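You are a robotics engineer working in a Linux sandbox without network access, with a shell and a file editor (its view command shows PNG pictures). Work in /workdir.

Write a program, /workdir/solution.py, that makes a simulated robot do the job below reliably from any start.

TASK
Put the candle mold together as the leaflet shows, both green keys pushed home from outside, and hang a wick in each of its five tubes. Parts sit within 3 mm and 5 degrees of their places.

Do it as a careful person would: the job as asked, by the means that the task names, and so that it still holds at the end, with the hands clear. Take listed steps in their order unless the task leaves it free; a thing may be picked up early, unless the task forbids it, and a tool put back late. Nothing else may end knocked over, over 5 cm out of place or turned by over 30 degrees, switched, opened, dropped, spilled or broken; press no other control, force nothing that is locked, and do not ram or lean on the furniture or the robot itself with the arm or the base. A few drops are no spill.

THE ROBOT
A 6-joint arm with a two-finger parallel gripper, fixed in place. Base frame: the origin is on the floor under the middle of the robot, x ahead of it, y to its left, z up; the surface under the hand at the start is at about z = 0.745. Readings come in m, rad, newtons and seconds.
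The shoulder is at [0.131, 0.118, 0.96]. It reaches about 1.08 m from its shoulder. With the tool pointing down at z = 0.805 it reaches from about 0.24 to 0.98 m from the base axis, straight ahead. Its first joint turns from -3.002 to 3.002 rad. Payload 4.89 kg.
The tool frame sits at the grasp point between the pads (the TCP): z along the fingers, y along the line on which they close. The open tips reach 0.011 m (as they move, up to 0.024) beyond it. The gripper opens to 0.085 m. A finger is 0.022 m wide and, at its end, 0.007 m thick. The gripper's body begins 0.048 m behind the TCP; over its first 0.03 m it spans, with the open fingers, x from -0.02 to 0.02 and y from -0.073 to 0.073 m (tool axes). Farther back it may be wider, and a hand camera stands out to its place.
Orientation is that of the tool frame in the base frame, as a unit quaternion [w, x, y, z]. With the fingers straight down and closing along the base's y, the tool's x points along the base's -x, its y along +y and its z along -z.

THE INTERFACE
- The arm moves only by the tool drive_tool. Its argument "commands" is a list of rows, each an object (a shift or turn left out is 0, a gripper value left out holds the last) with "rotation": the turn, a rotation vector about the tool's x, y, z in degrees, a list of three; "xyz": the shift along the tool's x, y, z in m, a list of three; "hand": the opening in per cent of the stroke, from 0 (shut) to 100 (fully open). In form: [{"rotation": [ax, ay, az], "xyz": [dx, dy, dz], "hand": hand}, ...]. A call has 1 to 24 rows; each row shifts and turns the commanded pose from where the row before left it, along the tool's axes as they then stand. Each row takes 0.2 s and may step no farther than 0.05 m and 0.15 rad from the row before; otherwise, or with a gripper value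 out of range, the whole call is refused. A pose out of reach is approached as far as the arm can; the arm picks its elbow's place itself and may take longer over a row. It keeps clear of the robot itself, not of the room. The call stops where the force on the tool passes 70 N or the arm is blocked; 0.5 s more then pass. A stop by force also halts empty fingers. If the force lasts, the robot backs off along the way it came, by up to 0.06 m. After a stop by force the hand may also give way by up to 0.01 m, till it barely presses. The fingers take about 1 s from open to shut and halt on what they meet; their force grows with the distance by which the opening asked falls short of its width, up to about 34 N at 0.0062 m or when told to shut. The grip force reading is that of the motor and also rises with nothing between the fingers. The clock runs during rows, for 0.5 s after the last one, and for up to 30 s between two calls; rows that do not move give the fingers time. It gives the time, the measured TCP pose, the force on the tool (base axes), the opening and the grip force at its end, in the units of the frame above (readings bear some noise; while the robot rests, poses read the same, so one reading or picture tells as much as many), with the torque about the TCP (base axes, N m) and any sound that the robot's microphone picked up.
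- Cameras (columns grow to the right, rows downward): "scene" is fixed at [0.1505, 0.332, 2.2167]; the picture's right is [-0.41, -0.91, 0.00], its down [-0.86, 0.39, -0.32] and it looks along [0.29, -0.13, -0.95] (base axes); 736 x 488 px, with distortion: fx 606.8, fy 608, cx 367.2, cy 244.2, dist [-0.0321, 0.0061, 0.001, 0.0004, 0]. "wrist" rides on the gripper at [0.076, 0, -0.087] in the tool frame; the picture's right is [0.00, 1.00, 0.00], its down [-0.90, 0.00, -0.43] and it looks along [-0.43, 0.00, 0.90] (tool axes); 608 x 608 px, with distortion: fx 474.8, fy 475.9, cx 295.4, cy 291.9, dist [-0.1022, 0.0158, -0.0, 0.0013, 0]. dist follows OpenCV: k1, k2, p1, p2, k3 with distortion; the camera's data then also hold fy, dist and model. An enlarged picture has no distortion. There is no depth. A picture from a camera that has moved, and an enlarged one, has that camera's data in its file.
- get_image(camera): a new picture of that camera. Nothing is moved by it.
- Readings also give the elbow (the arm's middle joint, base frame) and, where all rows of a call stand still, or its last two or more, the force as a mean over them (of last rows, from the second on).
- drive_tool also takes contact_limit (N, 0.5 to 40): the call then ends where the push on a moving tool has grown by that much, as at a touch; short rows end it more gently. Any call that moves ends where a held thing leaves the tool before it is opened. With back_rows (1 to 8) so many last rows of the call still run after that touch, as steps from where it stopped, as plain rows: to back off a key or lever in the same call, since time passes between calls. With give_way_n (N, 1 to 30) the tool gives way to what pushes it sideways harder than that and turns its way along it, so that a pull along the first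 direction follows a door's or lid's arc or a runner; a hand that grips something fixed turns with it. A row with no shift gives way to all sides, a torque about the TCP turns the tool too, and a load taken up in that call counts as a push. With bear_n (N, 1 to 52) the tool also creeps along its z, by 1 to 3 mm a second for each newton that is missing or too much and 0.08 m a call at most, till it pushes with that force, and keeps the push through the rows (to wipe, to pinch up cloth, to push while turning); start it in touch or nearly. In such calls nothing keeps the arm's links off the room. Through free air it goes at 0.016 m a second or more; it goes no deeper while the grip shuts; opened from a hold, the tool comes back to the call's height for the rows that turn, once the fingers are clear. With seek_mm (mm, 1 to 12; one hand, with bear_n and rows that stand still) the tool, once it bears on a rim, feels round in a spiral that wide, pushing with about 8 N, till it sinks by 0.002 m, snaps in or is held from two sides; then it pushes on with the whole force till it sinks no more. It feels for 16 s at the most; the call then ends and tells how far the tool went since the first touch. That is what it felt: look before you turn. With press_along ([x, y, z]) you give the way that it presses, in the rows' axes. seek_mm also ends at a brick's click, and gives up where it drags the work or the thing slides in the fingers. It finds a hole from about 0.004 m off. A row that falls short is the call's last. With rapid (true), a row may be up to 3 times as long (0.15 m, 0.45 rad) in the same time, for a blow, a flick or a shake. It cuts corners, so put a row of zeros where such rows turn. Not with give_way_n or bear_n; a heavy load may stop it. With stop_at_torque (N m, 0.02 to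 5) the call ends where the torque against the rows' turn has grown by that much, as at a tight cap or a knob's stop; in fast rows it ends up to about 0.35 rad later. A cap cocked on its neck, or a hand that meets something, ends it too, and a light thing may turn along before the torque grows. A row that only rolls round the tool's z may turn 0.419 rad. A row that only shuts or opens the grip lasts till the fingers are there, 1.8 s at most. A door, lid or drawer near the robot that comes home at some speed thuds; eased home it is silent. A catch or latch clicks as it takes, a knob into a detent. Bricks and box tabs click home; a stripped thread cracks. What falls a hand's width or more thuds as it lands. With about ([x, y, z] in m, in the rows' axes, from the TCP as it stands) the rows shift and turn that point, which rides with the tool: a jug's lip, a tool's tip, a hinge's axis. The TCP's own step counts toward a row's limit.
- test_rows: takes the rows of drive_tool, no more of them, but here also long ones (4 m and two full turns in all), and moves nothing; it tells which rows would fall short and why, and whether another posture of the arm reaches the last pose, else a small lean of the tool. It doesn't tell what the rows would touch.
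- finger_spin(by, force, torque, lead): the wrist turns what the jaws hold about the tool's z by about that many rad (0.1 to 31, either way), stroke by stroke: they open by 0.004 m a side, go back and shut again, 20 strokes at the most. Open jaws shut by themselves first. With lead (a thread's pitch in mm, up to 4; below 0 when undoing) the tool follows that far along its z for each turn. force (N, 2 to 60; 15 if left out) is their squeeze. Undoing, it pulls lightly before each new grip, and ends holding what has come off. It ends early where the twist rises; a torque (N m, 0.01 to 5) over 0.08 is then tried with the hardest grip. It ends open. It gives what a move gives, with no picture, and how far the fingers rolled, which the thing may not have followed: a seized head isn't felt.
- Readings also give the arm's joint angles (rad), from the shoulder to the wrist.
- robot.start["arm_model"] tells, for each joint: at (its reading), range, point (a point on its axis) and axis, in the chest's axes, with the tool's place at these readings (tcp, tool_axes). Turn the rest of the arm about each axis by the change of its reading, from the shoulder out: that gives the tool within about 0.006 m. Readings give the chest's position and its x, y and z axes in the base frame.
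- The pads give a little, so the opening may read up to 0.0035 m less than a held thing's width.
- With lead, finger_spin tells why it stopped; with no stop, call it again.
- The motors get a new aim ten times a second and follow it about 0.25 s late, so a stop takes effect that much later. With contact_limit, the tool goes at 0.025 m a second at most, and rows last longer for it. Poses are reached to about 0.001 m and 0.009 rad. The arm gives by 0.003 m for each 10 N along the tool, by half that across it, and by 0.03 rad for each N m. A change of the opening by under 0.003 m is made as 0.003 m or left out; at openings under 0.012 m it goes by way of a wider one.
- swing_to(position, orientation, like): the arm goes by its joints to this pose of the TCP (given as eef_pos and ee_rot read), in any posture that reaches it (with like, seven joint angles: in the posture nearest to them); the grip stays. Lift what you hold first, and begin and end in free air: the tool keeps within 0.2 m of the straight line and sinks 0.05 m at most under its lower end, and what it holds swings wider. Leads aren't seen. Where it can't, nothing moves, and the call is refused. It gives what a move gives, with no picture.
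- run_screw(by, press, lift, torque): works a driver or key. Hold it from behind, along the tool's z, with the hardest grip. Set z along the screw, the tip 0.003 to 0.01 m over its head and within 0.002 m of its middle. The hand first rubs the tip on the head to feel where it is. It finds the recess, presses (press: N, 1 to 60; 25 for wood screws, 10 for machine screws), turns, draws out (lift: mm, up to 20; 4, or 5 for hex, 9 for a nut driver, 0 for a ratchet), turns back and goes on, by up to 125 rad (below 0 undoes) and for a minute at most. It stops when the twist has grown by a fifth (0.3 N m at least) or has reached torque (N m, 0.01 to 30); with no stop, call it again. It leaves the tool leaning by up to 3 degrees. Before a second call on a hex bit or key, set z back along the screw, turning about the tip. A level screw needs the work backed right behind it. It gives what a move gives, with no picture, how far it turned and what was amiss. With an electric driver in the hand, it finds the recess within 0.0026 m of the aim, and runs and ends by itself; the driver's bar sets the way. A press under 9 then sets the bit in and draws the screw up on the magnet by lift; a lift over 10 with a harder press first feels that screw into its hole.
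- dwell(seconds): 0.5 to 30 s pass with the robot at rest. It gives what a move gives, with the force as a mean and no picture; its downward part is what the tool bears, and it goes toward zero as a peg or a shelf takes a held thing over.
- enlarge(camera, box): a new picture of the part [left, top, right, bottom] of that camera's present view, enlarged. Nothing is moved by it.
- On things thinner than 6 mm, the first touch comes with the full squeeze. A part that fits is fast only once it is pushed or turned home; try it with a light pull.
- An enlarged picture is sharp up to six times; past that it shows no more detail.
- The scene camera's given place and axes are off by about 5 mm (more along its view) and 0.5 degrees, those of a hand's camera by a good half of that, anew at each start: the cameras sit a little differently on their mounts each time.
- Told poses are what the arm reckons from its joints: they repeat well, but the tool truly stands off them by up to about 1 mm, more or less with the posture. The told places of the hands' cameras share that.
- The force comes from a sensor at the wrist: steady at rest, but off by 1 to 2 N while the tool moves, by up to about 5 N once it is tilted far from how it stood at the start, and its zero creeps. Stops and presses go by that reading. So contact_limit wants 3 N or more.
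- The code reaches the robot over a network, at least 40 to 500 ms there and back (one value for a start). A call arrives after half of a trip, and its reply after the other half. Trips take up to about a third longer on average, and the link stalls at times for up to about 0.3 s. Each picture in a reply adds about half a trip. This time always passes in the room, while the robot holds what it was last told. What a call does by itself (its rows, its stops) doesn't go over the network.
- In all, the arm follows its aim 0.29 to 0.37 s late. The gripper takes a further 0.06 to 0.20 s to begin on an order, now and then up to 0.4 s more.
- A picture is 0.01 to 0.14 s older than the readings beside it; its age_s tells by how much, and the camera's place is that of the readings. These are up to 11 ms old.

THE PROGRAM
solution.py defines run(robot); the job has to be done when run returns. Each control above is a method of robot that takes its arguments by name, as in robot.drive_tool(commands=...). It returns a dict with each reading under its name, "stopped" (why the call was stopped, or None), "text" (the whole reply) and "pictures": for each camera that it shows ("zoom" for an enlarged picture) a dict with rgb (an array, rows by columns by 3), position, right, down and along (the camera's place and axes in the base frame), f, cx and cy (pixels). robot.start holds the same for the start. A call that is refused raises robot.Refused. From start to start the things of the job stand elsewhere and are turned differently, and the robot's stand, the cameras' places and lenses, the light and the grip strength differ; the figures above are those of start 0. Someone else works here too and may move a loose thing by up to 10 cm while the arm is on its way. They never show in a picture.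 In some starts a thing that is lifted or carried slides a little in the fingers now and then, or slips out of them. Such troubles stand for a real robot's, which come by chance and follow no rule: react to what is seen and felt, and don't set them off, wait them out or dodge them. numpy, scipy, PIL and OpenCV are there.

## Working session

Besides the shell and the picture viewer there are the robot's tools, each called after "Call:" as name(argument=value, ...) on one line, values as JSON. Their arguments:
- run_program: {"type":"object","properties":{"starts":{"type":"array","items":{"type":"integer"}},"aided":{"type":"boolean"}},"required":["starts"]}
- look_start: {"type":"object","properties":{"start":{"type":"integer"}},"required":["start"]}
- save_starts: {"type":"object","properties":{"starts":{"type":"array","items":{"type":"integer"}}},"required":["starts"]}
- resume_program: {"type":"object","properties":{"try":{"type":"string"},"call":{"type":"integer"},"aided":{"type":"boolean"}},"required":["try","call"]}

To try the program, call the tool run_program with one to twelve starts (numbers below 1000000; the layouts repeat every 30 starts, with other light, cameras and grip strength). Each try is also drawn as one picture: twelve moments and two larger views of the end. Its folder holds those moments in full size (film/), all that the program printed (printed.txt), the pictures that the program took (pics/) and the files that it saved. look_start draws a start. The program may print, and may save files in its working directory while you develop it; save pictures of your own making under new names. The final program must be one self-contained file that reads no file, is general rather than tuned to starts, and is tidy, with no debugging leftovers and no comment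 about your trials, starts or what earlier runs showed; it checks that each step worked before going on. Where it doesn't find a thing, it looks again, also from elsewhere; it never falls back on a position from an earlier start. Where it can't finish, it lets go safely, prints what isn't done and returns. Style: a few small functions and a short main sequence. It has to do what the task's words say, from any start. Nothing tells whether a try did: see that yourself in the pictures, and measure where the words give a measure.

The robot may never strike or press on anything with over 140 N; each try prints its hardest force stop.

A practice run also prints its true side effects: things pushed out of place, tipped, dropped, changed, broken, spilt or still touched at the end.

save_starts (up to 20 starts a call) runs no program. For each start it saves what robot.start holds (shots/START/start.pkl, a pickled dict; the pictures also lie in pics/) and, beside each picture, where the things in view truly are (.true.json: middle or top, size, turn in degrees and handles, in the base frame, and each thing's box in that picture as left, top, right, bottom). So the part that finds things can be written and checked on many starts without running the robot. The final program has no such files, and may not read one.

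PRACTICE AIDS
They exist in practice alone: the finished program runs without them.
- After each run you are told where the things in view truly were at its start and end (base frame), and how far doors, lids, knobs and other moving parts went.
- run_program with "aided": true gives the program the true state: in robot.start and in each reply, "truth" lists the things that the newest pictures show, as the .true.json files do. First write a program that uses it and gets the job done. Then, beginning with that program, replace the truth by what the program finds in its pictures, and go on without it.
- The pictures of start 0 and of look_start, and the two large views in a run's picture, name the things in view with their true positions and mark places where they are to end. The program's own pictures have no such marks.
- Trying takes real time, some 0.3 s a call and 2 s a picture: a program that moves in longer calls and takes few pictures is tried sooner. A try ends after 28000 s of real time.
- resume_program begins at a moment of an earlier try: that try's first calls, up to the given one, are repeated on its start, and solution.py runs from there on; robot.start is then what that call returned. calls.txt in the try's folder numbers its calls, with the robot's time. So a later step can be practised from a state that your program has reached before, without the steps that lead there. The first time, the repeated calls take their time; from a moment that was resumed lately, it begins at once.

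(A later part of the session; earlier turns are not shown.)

Call:
run_program(starts=[42,43,44,45,46,47], aided=true)

```text
start 42: the program ran to its end; ended at 1896 s after 770 calls; force stops 0; side effects: none; picture: runs/022_start42/film.png
truly, at the start (base frame, m): soapstone mold base middle [0.614, -0.139, 0.754], turned -6.0 degrees; rubber tip cup middle [0.53, 0.101, 0.765], turned 116.0 degrees; tin candle tube middle [0.72, 0.22, 0.814], turned -90.0 degrees; waxed wick middle [0.702, -0.37, 0.82], turned 7.0 degrees; rubber tip cup middle [0.594, 0.145, 0.765], turned -1.0 degrees; tin candle tube middle [0.674, -0.001, 0.81], turned 32.0 degrees; waxed wick middle [0.708, -0.419, 0.82], turned 7.0 degrees; rubber tip cup middle [0.49, 0.174, 0.753], turned 5.0 degrees; tin candle tube middle [0.622, 0.014, 0.81], turned -155.0 degrees; waxed wick middle [0.715, -0.469, 0.82], turned 7.0 degrees; rubber tip cup middle [0.617, 0.096, 0.765], turned -54.0 degrees; tin candle tube middle [0.694, 0.059, 0.769], turned -94.0 degrees; waxed wick middle [0.721, -0.518, 0.82], turned 7.0 degrees; rubber tip cup middle [0.51, 0.039, 0.758], turned -52.0 degrees; tin candle tube middle [0.57, -0.011, 0.81], turned 41.0 degrees; waxed wick middle [0.727, -0.568, 0.82], turned 7.0 degrees
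truly, at the end (base frame, m): soapstone mold base middle [0.614, -0.139, 0.754], turned -6.0 degrees; rubber tip cup middle [0.65, -0.143, 0.763], turned 102.0 degrees; tin candle tube middle [0.65, -0.143, 0.812], turned -118.0 degrees; waxed wick middle [0.702, -0.37, 0.82], turned 7.0 degrees; rubber tip cup middle [0.614, -0.138, 0.763], turned 102.0 degrees; tin candle tube middle [0.614, -0.138, 0.812], turned 16.0 degrees; waxed wick middle [0.708, -0.419, 0.82], turned 7.0 degrees; rubber tip cup middle [0.686, -0.146, 0.763], turned -158.0 degrees; tin candle tube middle [0.581, -0.043, 0.757], turned 88.0 degrees; waxed wick middle [0.715, -0.469, 0.82], turned 7.0 degrees; rubber tip cup middle [0.579, -0.135, 0.763], turned -25.0 degrees; tin candle tube middle [0.579, -0.136, 0.812], turned -164.0 degrees; waxed wick middle [0.721, -0.518, 0.82], turned 7.0 degrees; rubber tip cup middle [0.543, -0.132, 0.763], turned -31.0 degrees; tin candle tube middle [0.686, -0.147, 0.812], turned 40.0 degrees; waxed wick middle [0.727, -0.568, 0.82], turned 7.0 degrees
Setback: dropped on purpose.
Setback: dropped on purpose.
Setback: the fingers did not close on the key.
Setback: the hand was stopped: stopped in row 5: the held thing left the tool; the commanded pose is now the measured one.
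Setback: the hand was stopped: stopped in row 24: the held thing left the tool; the commanded pose is now the measured one.
Setback: the hand was stopped: stopped in row 19: the held thing left the tool; the commanded pose is now the measured one.
Setback: dropped on purpose.
Setback: the tube does not go in.
Setback: dropped on purpose.
Setback: the fingers met something on their way to the tube.
Setback: the fingers met something on their way to the tube.
Setback: the fingers met something on their way to the tube.
Setback: the fingers met something on their way to the tube.
Setback: the fingers met something on their way to the tube.
Setback: the fingers met something on their way to the tube.
Setback: the fingers met something on their way to the tube.
Setback: the fingers met something on their way to the tube.

start 43: the program ran to its end; ended at 1677 s after 561 calls; force stops 0; side effects: none; picture: runs/022_start43/film.png
truly, at the start (base frame, m): soapstone mold base middle [0.65, -0.184, 0.754], turned -4.0 degrees; rubber tip cup middle [0.498, 0.284, 0.753], turned -135.0 degrees; tin candle tube middle [0.696, 0.295, 0.769], turned 89.0 degrees; waxed wick middle [0.729, -0.32, 0.82], turned -2.0 degrees; rubber tip cup middle [0.611, 0.205, 0.765], turned -53.0 degrees; tin candle tube middle [0.67, 0.214, 0.81], turned 11.0 degrees; waxed wick middle [0.726, -0.37, 0.82], turned -2.0 degrees; rubber tip cup middle [0.506, 0.226, 0.753], turned -94.0 degrees; tin candle tube middle [0.72, 0.22, 0.814], turned -90.0 degrees; waxed wick middle [0.724, -0.42, 0.82], turned -2.0 degrees; rubber tip cup middle [0.463, 0.226, 0.753], turned -122.0 degrees; tin candle tube middle [0.545, 0.126, 0.81], turned 84.0 degrees; waxed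 wick middle [0.722, -0.47, 0.82], turned -2.0 degrees; rubber tip cup middle [0.647, 0.105, 0.765], turned 20.0 degrees; tin candle tube middle [0.601, 0.156, 0.81], turned 34.0 degrees; waxed wick middle [0.72, -0.52, 0.82], turned -2.0 degrees
truly, at the end (base frame, m): soapstone mold base middle [0.65, -0.184, 0.754], turned -4.0 degrees; rubber tip cup middle [0.686, -0.186, 0.763], turned -79.0 degrees; tin candle tube middle [0.671, 0.045, 0.762], turned 169.0 degrees; waxed wick middle [0.729, -0.32, 0.82], turned -2.0 degrees; rubber tip cup middle [0.723, -0.189, 0.763], turned -163.0 degrees; tin candle tube middle [0.612, 0.234, 0.769], turned 98.0 degrees; waxed wick middle [0.726, -0.37, 0.82], turned -2.0 degrees; tin candle tube middle [0.615, -0.182, 0.812], turned -132.0 degrees; waxed wick middle [0.724, -0.42, 0.82], turned -2.0 degrees; tin candle tube middle [0.579, -0.179, 0.812], turned 48.0 degrees; waxed wick middle [0.722, -0.47, 0.82], turned -2.0 degrees; tin candle tube middle [0.612, 0.258, 0.769], turned 95.0 degrees; waxed wick middle [0.72, -0.52, 0.82], turned -2.0 degrees; walnut post middle [0.758, -0.192, 0.814], turned 176.0 degrees; green wooden key middle [0.76, -0.193, 0.863], turned -4.0 degrees; walnut post middle [0.543, -0.177, 0.814], turned 176.0 degrees
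Setback: dropped on purpose.
Setback: dropped on purpose.
Setback: dropped on purpose.
Setback: the hand was stopped: stopped in row 3: the held thing left the tool; the commanded pose is now the measured one.
Setback: the hand was stopped: stopped in row 3: the held thing left the tool; the commanded pose is now the measured one.
Setback: the hand was stopped: stopped in row 3: the held thing left the tool; the commanded pose is now the measured one.
Setback: the hand was stopped: stopped in row 3: the held thing left the tool; the commanded pose is now the measured one.
Setback: the hand was stopped: stopped in row 3: the held thing left the tool; the commanded pose is now the measured one.
Setback: the hand was stopped: stopped in row 3: the held thing left the tool; the commanded pose is now the measured one.
Setback: the hand was stopped: stopped in row 3: the held thing left the tool; the commanded pose is now the measured one.

start 44: the program ran to its end; ended at 2722 s after 1088 calls; force stops 0; side effects: none; picture: runs/022_start44/film.png
truly, at the start (base frame, m): soapstone mold base middle [0.699, 0.139, 0.754], turned 30.0 degrees; rubber tip cup middle [0.649, 0.41, 0.765], turned -171.0 degrees; tin candle tube middle [0.733, 0.525, 0.81], turned -74.0 degrees; waxed wick middle [0.776, -0.113, 0.82], turned -4.0 degrees; rubber tip cup middle [0.702, 0.45, 0.765], turned 158.0 degrees; tin candle tube middle [0.626, 0.33, 0.81], turned 25.0 degrees; waxed wick middle [0.773, -0.163, 0.82], turned -4.0 degrees; rubber tip cup middle [0.573, 0.395, 0.765], turned 17.0 degrees; tin candle tube middle [0.573, 0.345, 0.81], turned 95.0 degrees; waxed wick middle [0.769, -0.213, 0.82], turned -4.0 degrees; rubber tip cup middle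 [0.69, 0.399, 0.765], turned -179.0 degrees; tin candle tube middle [0.77, 0.37, 0.814], turned -90.0 degrees; waxed wick middle [0.765, -0.262, 0.82], turned -4.0 degrees; rubber tip cup middle [0.676, 0.346, 0.765], turned -170.0 degrees; tin candle tube middle [0.77, 0.32, 0.814], turned -90.0 degrees; waxed wick middle [0.762, -0.312, 0.82], turned -4.0 degrees
truly, at the end (base frame, m): soapstone mold base middle [0.699, 0.139, 0.754], turned 30.0 degrees; tin candle tube middle [0.7, 0.14, 0.812], turned 38.0 degrees; waxed wick middle [0.668, 0.121, 0.83], turned -60.0 degrees; waxed wick middle [0.7, 0.139, 0.83], turned -60.0 degrees; rubber tip cup middle [0.699, 0.14, 0.763], turned -48.0 degrees; tin candle tube middle [0.731, 0.158, 0.812], turned 82.0 degrees; waxed wick middle [0.762, 0.176, 0.83], turned -61.0 degrees; rubber tip cup middle [0.761, 0.175, 0.763], turned -161.0 degrees; tin candle tube middle [0.763, 0.175, 0.812], turned -144.0 degrees; waxed wick middle [0.73, 0.158, 0.83], turned -60.0 degrees; rubber tip cup middle [0.668, 0.121, 0.763], turned 178.0 degrees; tin candle tube middle [0.669, 0.121, 0.812], turned -99.0 degrees; waxed wick middle [0.47, 0.182, 0.749], turned 86.0 degrees; walnut post middle [0.606, 0.085, 0.814], turned 30.0 degrees; green wooden key middle [0.794, 0.193, 0.863], turned 30.0 degrees; walnut post middle [0.793, 0.193, 0.814], turned 30.0 degrees
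Setback: a cup is not where it was.
Setback: no cup can be taken.
Setback: dropped on purpose.
Setback: the hand was stopped: stopped in row 5: the held thing left the tool; the commanded pose is now the measured one.
Setback: dropped on purpose.
Setback: dropped on purpose.
Setback: the key is no longer in the fingers.
Setback: dropped on purpose.
Setback: dropped on purpose.
Setback: no tube can be taken.
Setback: dropped on purpose.
Setback: dropped on purpose.
Setback: the hand was stopped: stopped in row 4: the held thing left the tool; the commanded pose is now the measured one.
Setback: the hand was stopped: stopped in row 12: the held thing left the tool; the commanded pose is now the measured one.
Setback: the fingers did not close on the wick.
Setback: the fingers did not close on the wick.
Setback: the fingers did not close on the wick.
Setback: the fingers did not close on the wick.

start 45: the program ran to its end; ended at 1501 s after 665 calls; force stops 0; side effects: none; picture: runs/022_start45/film.png
truly, at the start (base frame, m): soapstone mold base middle [0.627, 0.069, 0.754], turned 150.0 degrees; rubber tip cup middle [0.478, 0.405, 0.753], turned -3.0 degrees; tin candle tube middle [0.72, 0.47, 0.814], turned -90.0 degrees; waxed wick middle [0.741, -0.174, 0.82], turned -10.0 degrees; rubber tip cup middle [0.498, 0.318, 0.753], turned -10.0 degrees; tin candle tube middle [0.72, 0.42, 0.814], turned -90.0 degrees; waxed wick middle [0.733, -0.224, 0.82], turned -10.0 degrees; rubber tip cup middle [0.551, 0.314, 0.765], turned 156.0 degrees; tin candle tube middle [0.72, 0.37, 0.814], turned -90.0 degrees; waxed wick middle [0.725, -0.273, 0.82], turned -10.0 degrees; rubber tip cup middle [0.501, 0.466, 0.753], turned 98.0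 degrees; tin candle tube middle [0.633, 0.275, 0.81], turned 106.0 degrees; waxed wick middle [0.716, -0.322, 0.82], turned -10.0 degrees; rubber tip cup middle [0.674, 0.482, 0.765], turned -57.0 degrees; tin candle tube middle [0.532, 0.266, 0.81], turned 43.0 degrees; waxed wick middle [0.708, -0.372, 0.82], turned -10.0 degrees
truly, at the end (base frame, m): soapstone mold base middle [0.627, 0.069, 0.754], turned 150.0 degrees; tin candle tube middle [0.658, 0.051, 0.812], turned -142.0 degrees; waxed wick middle [0.688, 0.032, 0.83], turned 60.0 degrees; tin candle tube middle [0.627, 0.07, 0.812], turned -124.0 degrees; waxed wick middle [0.657, 0.051, 0.83], turned 60.0 degrees; tin candle tube middle [0.689, 0.033, 0.812], turned -157.0 degrees; waxed wick middle [0.596, 0.089, 0.83], turned 60.0 degrees; tin candle tube middle [0.596, 0.088, 0.812], turned 99.0 degrees; waxed wick middle [0.627, 0.071, 0.83], turned 60.0 degrees; tin candle tube middle [0.565, 0.104, 0.812], turned -145.0 degrees; waxed wick middle [0.564, 0.105, 0.83], turned 60.0 degrees; walnut post middle [0.533, 0.122, 0.814], turned -30.0 degrees; green wooden key middle [0.532, 0.123, 0.863], turned 150.0 degrees; walnut post middle [0.721, 0.015, 0.814], turned -30.0 degrees; green wooden key middle [0.722, 0.014, 0.863], turned -30.0 degrees; oak top plank middle [0.627, 0.069, 0.848], turned -30.0 degrees
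Setback: dropped on purpose.
Setback: dropped on purpose.
Setback: dropped on purpose.
Setback: dropped on purpose.
Setback: a tube is not where it was.
Setback: the hand was stopped: stopped in row 7: the held thing left the tool; the commanded pose is now the measured one.
The mold is together and all five wicks hang in it.

start 46: the program ran to its end; ended at 1434 s after 662 calls; force stops 0; side effects: none; picture: runs/022_start46/film.png
truly, at the start (base frame, m): soapstone mold base middle [0.602, 0.095, 0.754], turned -25.0 degrees; rubber tip cup middle [0.622, 0.518, 0.765], turned 98.0 degrees; tin candle tube middle [0.684, 0.423, 0.81], turned 58.0 degrees; waxed wick middle [0.723, -0.118, 0.82], turned 2.0 degrees; rubber tip cup middle [0.522, 0.378, 0.765], turned -175.0 degrees; tin candle tube middle [0.597, 0.299, 0.81], turned -35.0 degrees; waxed wick middle [0.725, -0.168, 0.82], turned 2.0 degrees; rubber tip cup middle [0.605, 0.419, 0.765], turned -44.0 degrees; tin candle tube middle [0.67, 0.476, 0.81], turned 132.0 degrees; waxed wick middle [0.726, -0.218, 0.82], turned 2.0 degrees; rubber tip cup middle [0.552, 0.455, 0.765], turned 64.0 degrees; tin candle tube middle [0.72, 0.37, 0.814], turned -90.0 degrees; waxed wick middle [0.727, -0.268, 0.82], turned 2.0 degrees; rubber tip cup middle [0.653, 0.348, 0.765], turned -163.0 degrees; tin candle tube middle [0.542, 0.332, 0.81], turned 46.0 degrees; waxed wick middle [0.729, -0.318, 0.82], turned 2.0 degrees
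truly, at the end (base frame, m): soapstone mold base middle [0.602, 0.095, 0.754], turned -25.0 degrees; tin candle tube middle [0.604, 0.096, 0.812], turned 73.0 degrees; waxed wick middle [0.569, 0.111, 0.83], turned 65.0 degrees; tin candle tube middle [0.536, 0.125, 0.812], turned 178.0 degrees; waxed wick middle [0.602, 0.097, 0.83], turned 65.0 degrees; tin candle tube middle [0.636, 0.08, 0.812], turned 162.0 degrees; waxed wick middle [0.667, 0.066, 0.83], turned 65.0 degrees; tin candle tube middle [0.57, 0.11, 0.812], turned -153.0 degrees; waxed wick middle [0.634, 0.08, 0.83], turned 65.0 degrees; tin candle tube middle [0.668, 0.066, 0.812], turned 27.0 degrees; waxed wick middle [0.536, 0.125, 0.83], turned 65.0 degrees; walnut post middle [0.7, 0.05, 0.814], turned -25.0 degrees; green wooden key middle [0.502, 0.142, 0.863], turned 155.0 degrees; walnut post middle [0.504, 0.141, 0.814], turned 155.0 degrees; green wooden key middle [0.701, 0.049, 0.863], turned -25.0 degrees; oak top plank middle [0.603, 0.096, 0.848], turned -25.0 degrees
Setback: dropped on purpose.
Setback: dropped on purpose.
Setback: dropped on purpose.
Setback: the hand was stopped: stopped in row 5: the held thing left the tool; the commanded pose is now the measured one.
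Setback: the hand was stopped: stopped in row 6: the held thing left the tool; the commanded pose is now the measured one.
Setback: dropped on purpose.
Setback: dropped on purpose.
The mold is together and all five wicks hang in it.

start 47: the program ran to its end; ended at 2459 s after 978 calls; force stops 0; side effects: none; picture: runs/022_start47/film.png
truly, at the start (base frame, m): soapstone mold base middle [0.587, 0.102, 0.754], turned 36.0 degrees; rubber tip cup middle [0.552, 0.454, 0.765], turned 138.0 degrees; tin candle tube middle [0.565, 0.317, 0.81], turned 168.0 degrees; waxed wick middle [0.712, -0.078, 0.82], turned 4.0 degrees; rubber tip cup middle [0.633, 0.441, 0.765], turned -142.0 degrees; tin candle tube middle [0.72, 0.47, 0.814], turned -90.0 degrees; waxed wick middle [0.715, -0.128, 0.82], turned 4.0 degrees; rubber tip cup middle [0.504, 0.435, 0.753], turned 125.0 degrees; tin candle tube middle [0.663, 0.515, 0.81], turned -51.0 degrees; waxed wick middle [0.718, -0.178, 0.82], turned 4.0 degrees; rubber tip cup middle [0.615, 0.381, 0.765], turned 128.0 degrees; tin candle tube middle [0.667, 0.325, 0.81], turned 41.0 degrees; waxed wick middle [0.722, -0.227, 0.82], turned 4.0 degrees; rubber tip cup middle [0.614, 0.32, 0.765], turned -27.0 degrees; tin candle tube middle [0.72, 0.32, 0.814], turned -90.0 degrees; waxed wick middle [0.725, -0.277, 0.82], turned 4.0 degrees
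truly, at the end (base frame, m): soapstone mold base middle [0.587, 0.102, 0.754], turned 36.0 degrees; tin candle tube middle [0.646, 0.144, 0.812], turned 147.0 degrees; waxed wick middle [0.586, 0.102, 0.83], turned -54.0 degrees; tin candle tube middle [0.529, 0.059, 0.812], turned -152.0 degrees; waxed wick middle [0.617, 0.122, 0.83], turned -54.0 degrees; tin candle tube middle [0.557, 0.082, 0.812], turned -83.0 degrees; waxed wick middle [0.529, 0.058, 0.83], turned -54.0 degrees; tin candle tube middle [0.587, 0.101, 0.812], turned 28.0 degrees; waxed wick middle [0.556, 0.081, 0.83], turned -54.0 degrees; tin candle tube middle [0.617, 0.122, 0.812], turned -106.0 degrees; waxed wick middle [0.645, 0.144, 0.83], turned 126.0 degrees; walnut post middle [0.674, 0.165, 0.814], turned 36.0 degrees; green wooden key middle [0.676, 0.167, 0.863], turned 36.0 degrees; walnut post middle [0.5, 0.038, 0.814], turned -144.0 degrees; green wooden key middle [0.498, 0.037, 0.863], turned -144.0 degrees; oak top plank middle [0.588, 0.102, 0.848], turned 36.0 degrees
Setback: dropped on purpose.
Setback: dropped on purpose.
Setback: a cup is not where it was.
Setback: a cup is not where it was.
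Setback: the hand was stopped: stopped in row 11: the held thing left the tool; the commanded pose is now the measured one.
Setback: dropped on purpose.
Setback: the hand was stopped: stopped in row 3: the held thing left the tool; the commanded pose is now the measured one.
Setback: the hand was stopped: stopped in row 3: the held thing left the tool; the commanded pose is now the measured one.
Setback: the tube does not go in.
Setback: the hand was stopped: stopped in row 7: the held thing left the tool; the commanded pose is now the measured one.
Setback: dropped on purpose.
Setback: dropped on purpose.
The mold is together and all five wicks hang in it.
```

```bash
cd /workdir; ls; wc -l src/*; cat build.sh; ls runs | tail -20
```

```text
all.sh
build.sh
collect.py
dev.py
ds.py
lib0.py
log.txt
meas.py
mkres.py
mont.py
pics
pv.py
rd.py
runs
sheet.py
shots
solution.py
src
start0
sub.py
t.py
t1.py
t10.py
t11.py
t2.py
t3.py
t4.py
t5.py
t6.py
t7.py
t8.py
t9.py
top.py
tr.py
v
x1.py
x2.py
x3.py
x4.py
   172 src/a_geo.py
    92 src/b_models.py
   194 src/c_view.py
    57 src/d_find.py
   342 src/d_parts.py
   144 src/e_arm.py
   369 src/f_plan.py
   345 src/g_cell.py
   324 src/h_work.py
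    56 src/y_main.py
    35 src/z_debug.py
  2130 total
#!/bin/bash
# build.sh      -> debug build of solution.py;   build.sh final -> without '# DBG' lines and z_debug.py
cd /workdir
if [ "$1" = final ]; then cat src/[a-y]_*.py | grep -v '# DBG$' > solution.py; else cat src/[a-z]_*.py "$@" > solution.py; fi
python3 -c "import ast;ast.parse(open('/workdir/solution.py').read())"; python3 -m pyflakes solution.py 2>/dev/null
019_start10
020_start10
021_start30
021_start31
021_start32
021_start33
021_start34
021_start35
021_start36
021_start37
021_start38
021_start39
021_start40
021_start41
022_start42
022_start43
022_start44
022_start45
022_start46
022_start47
```

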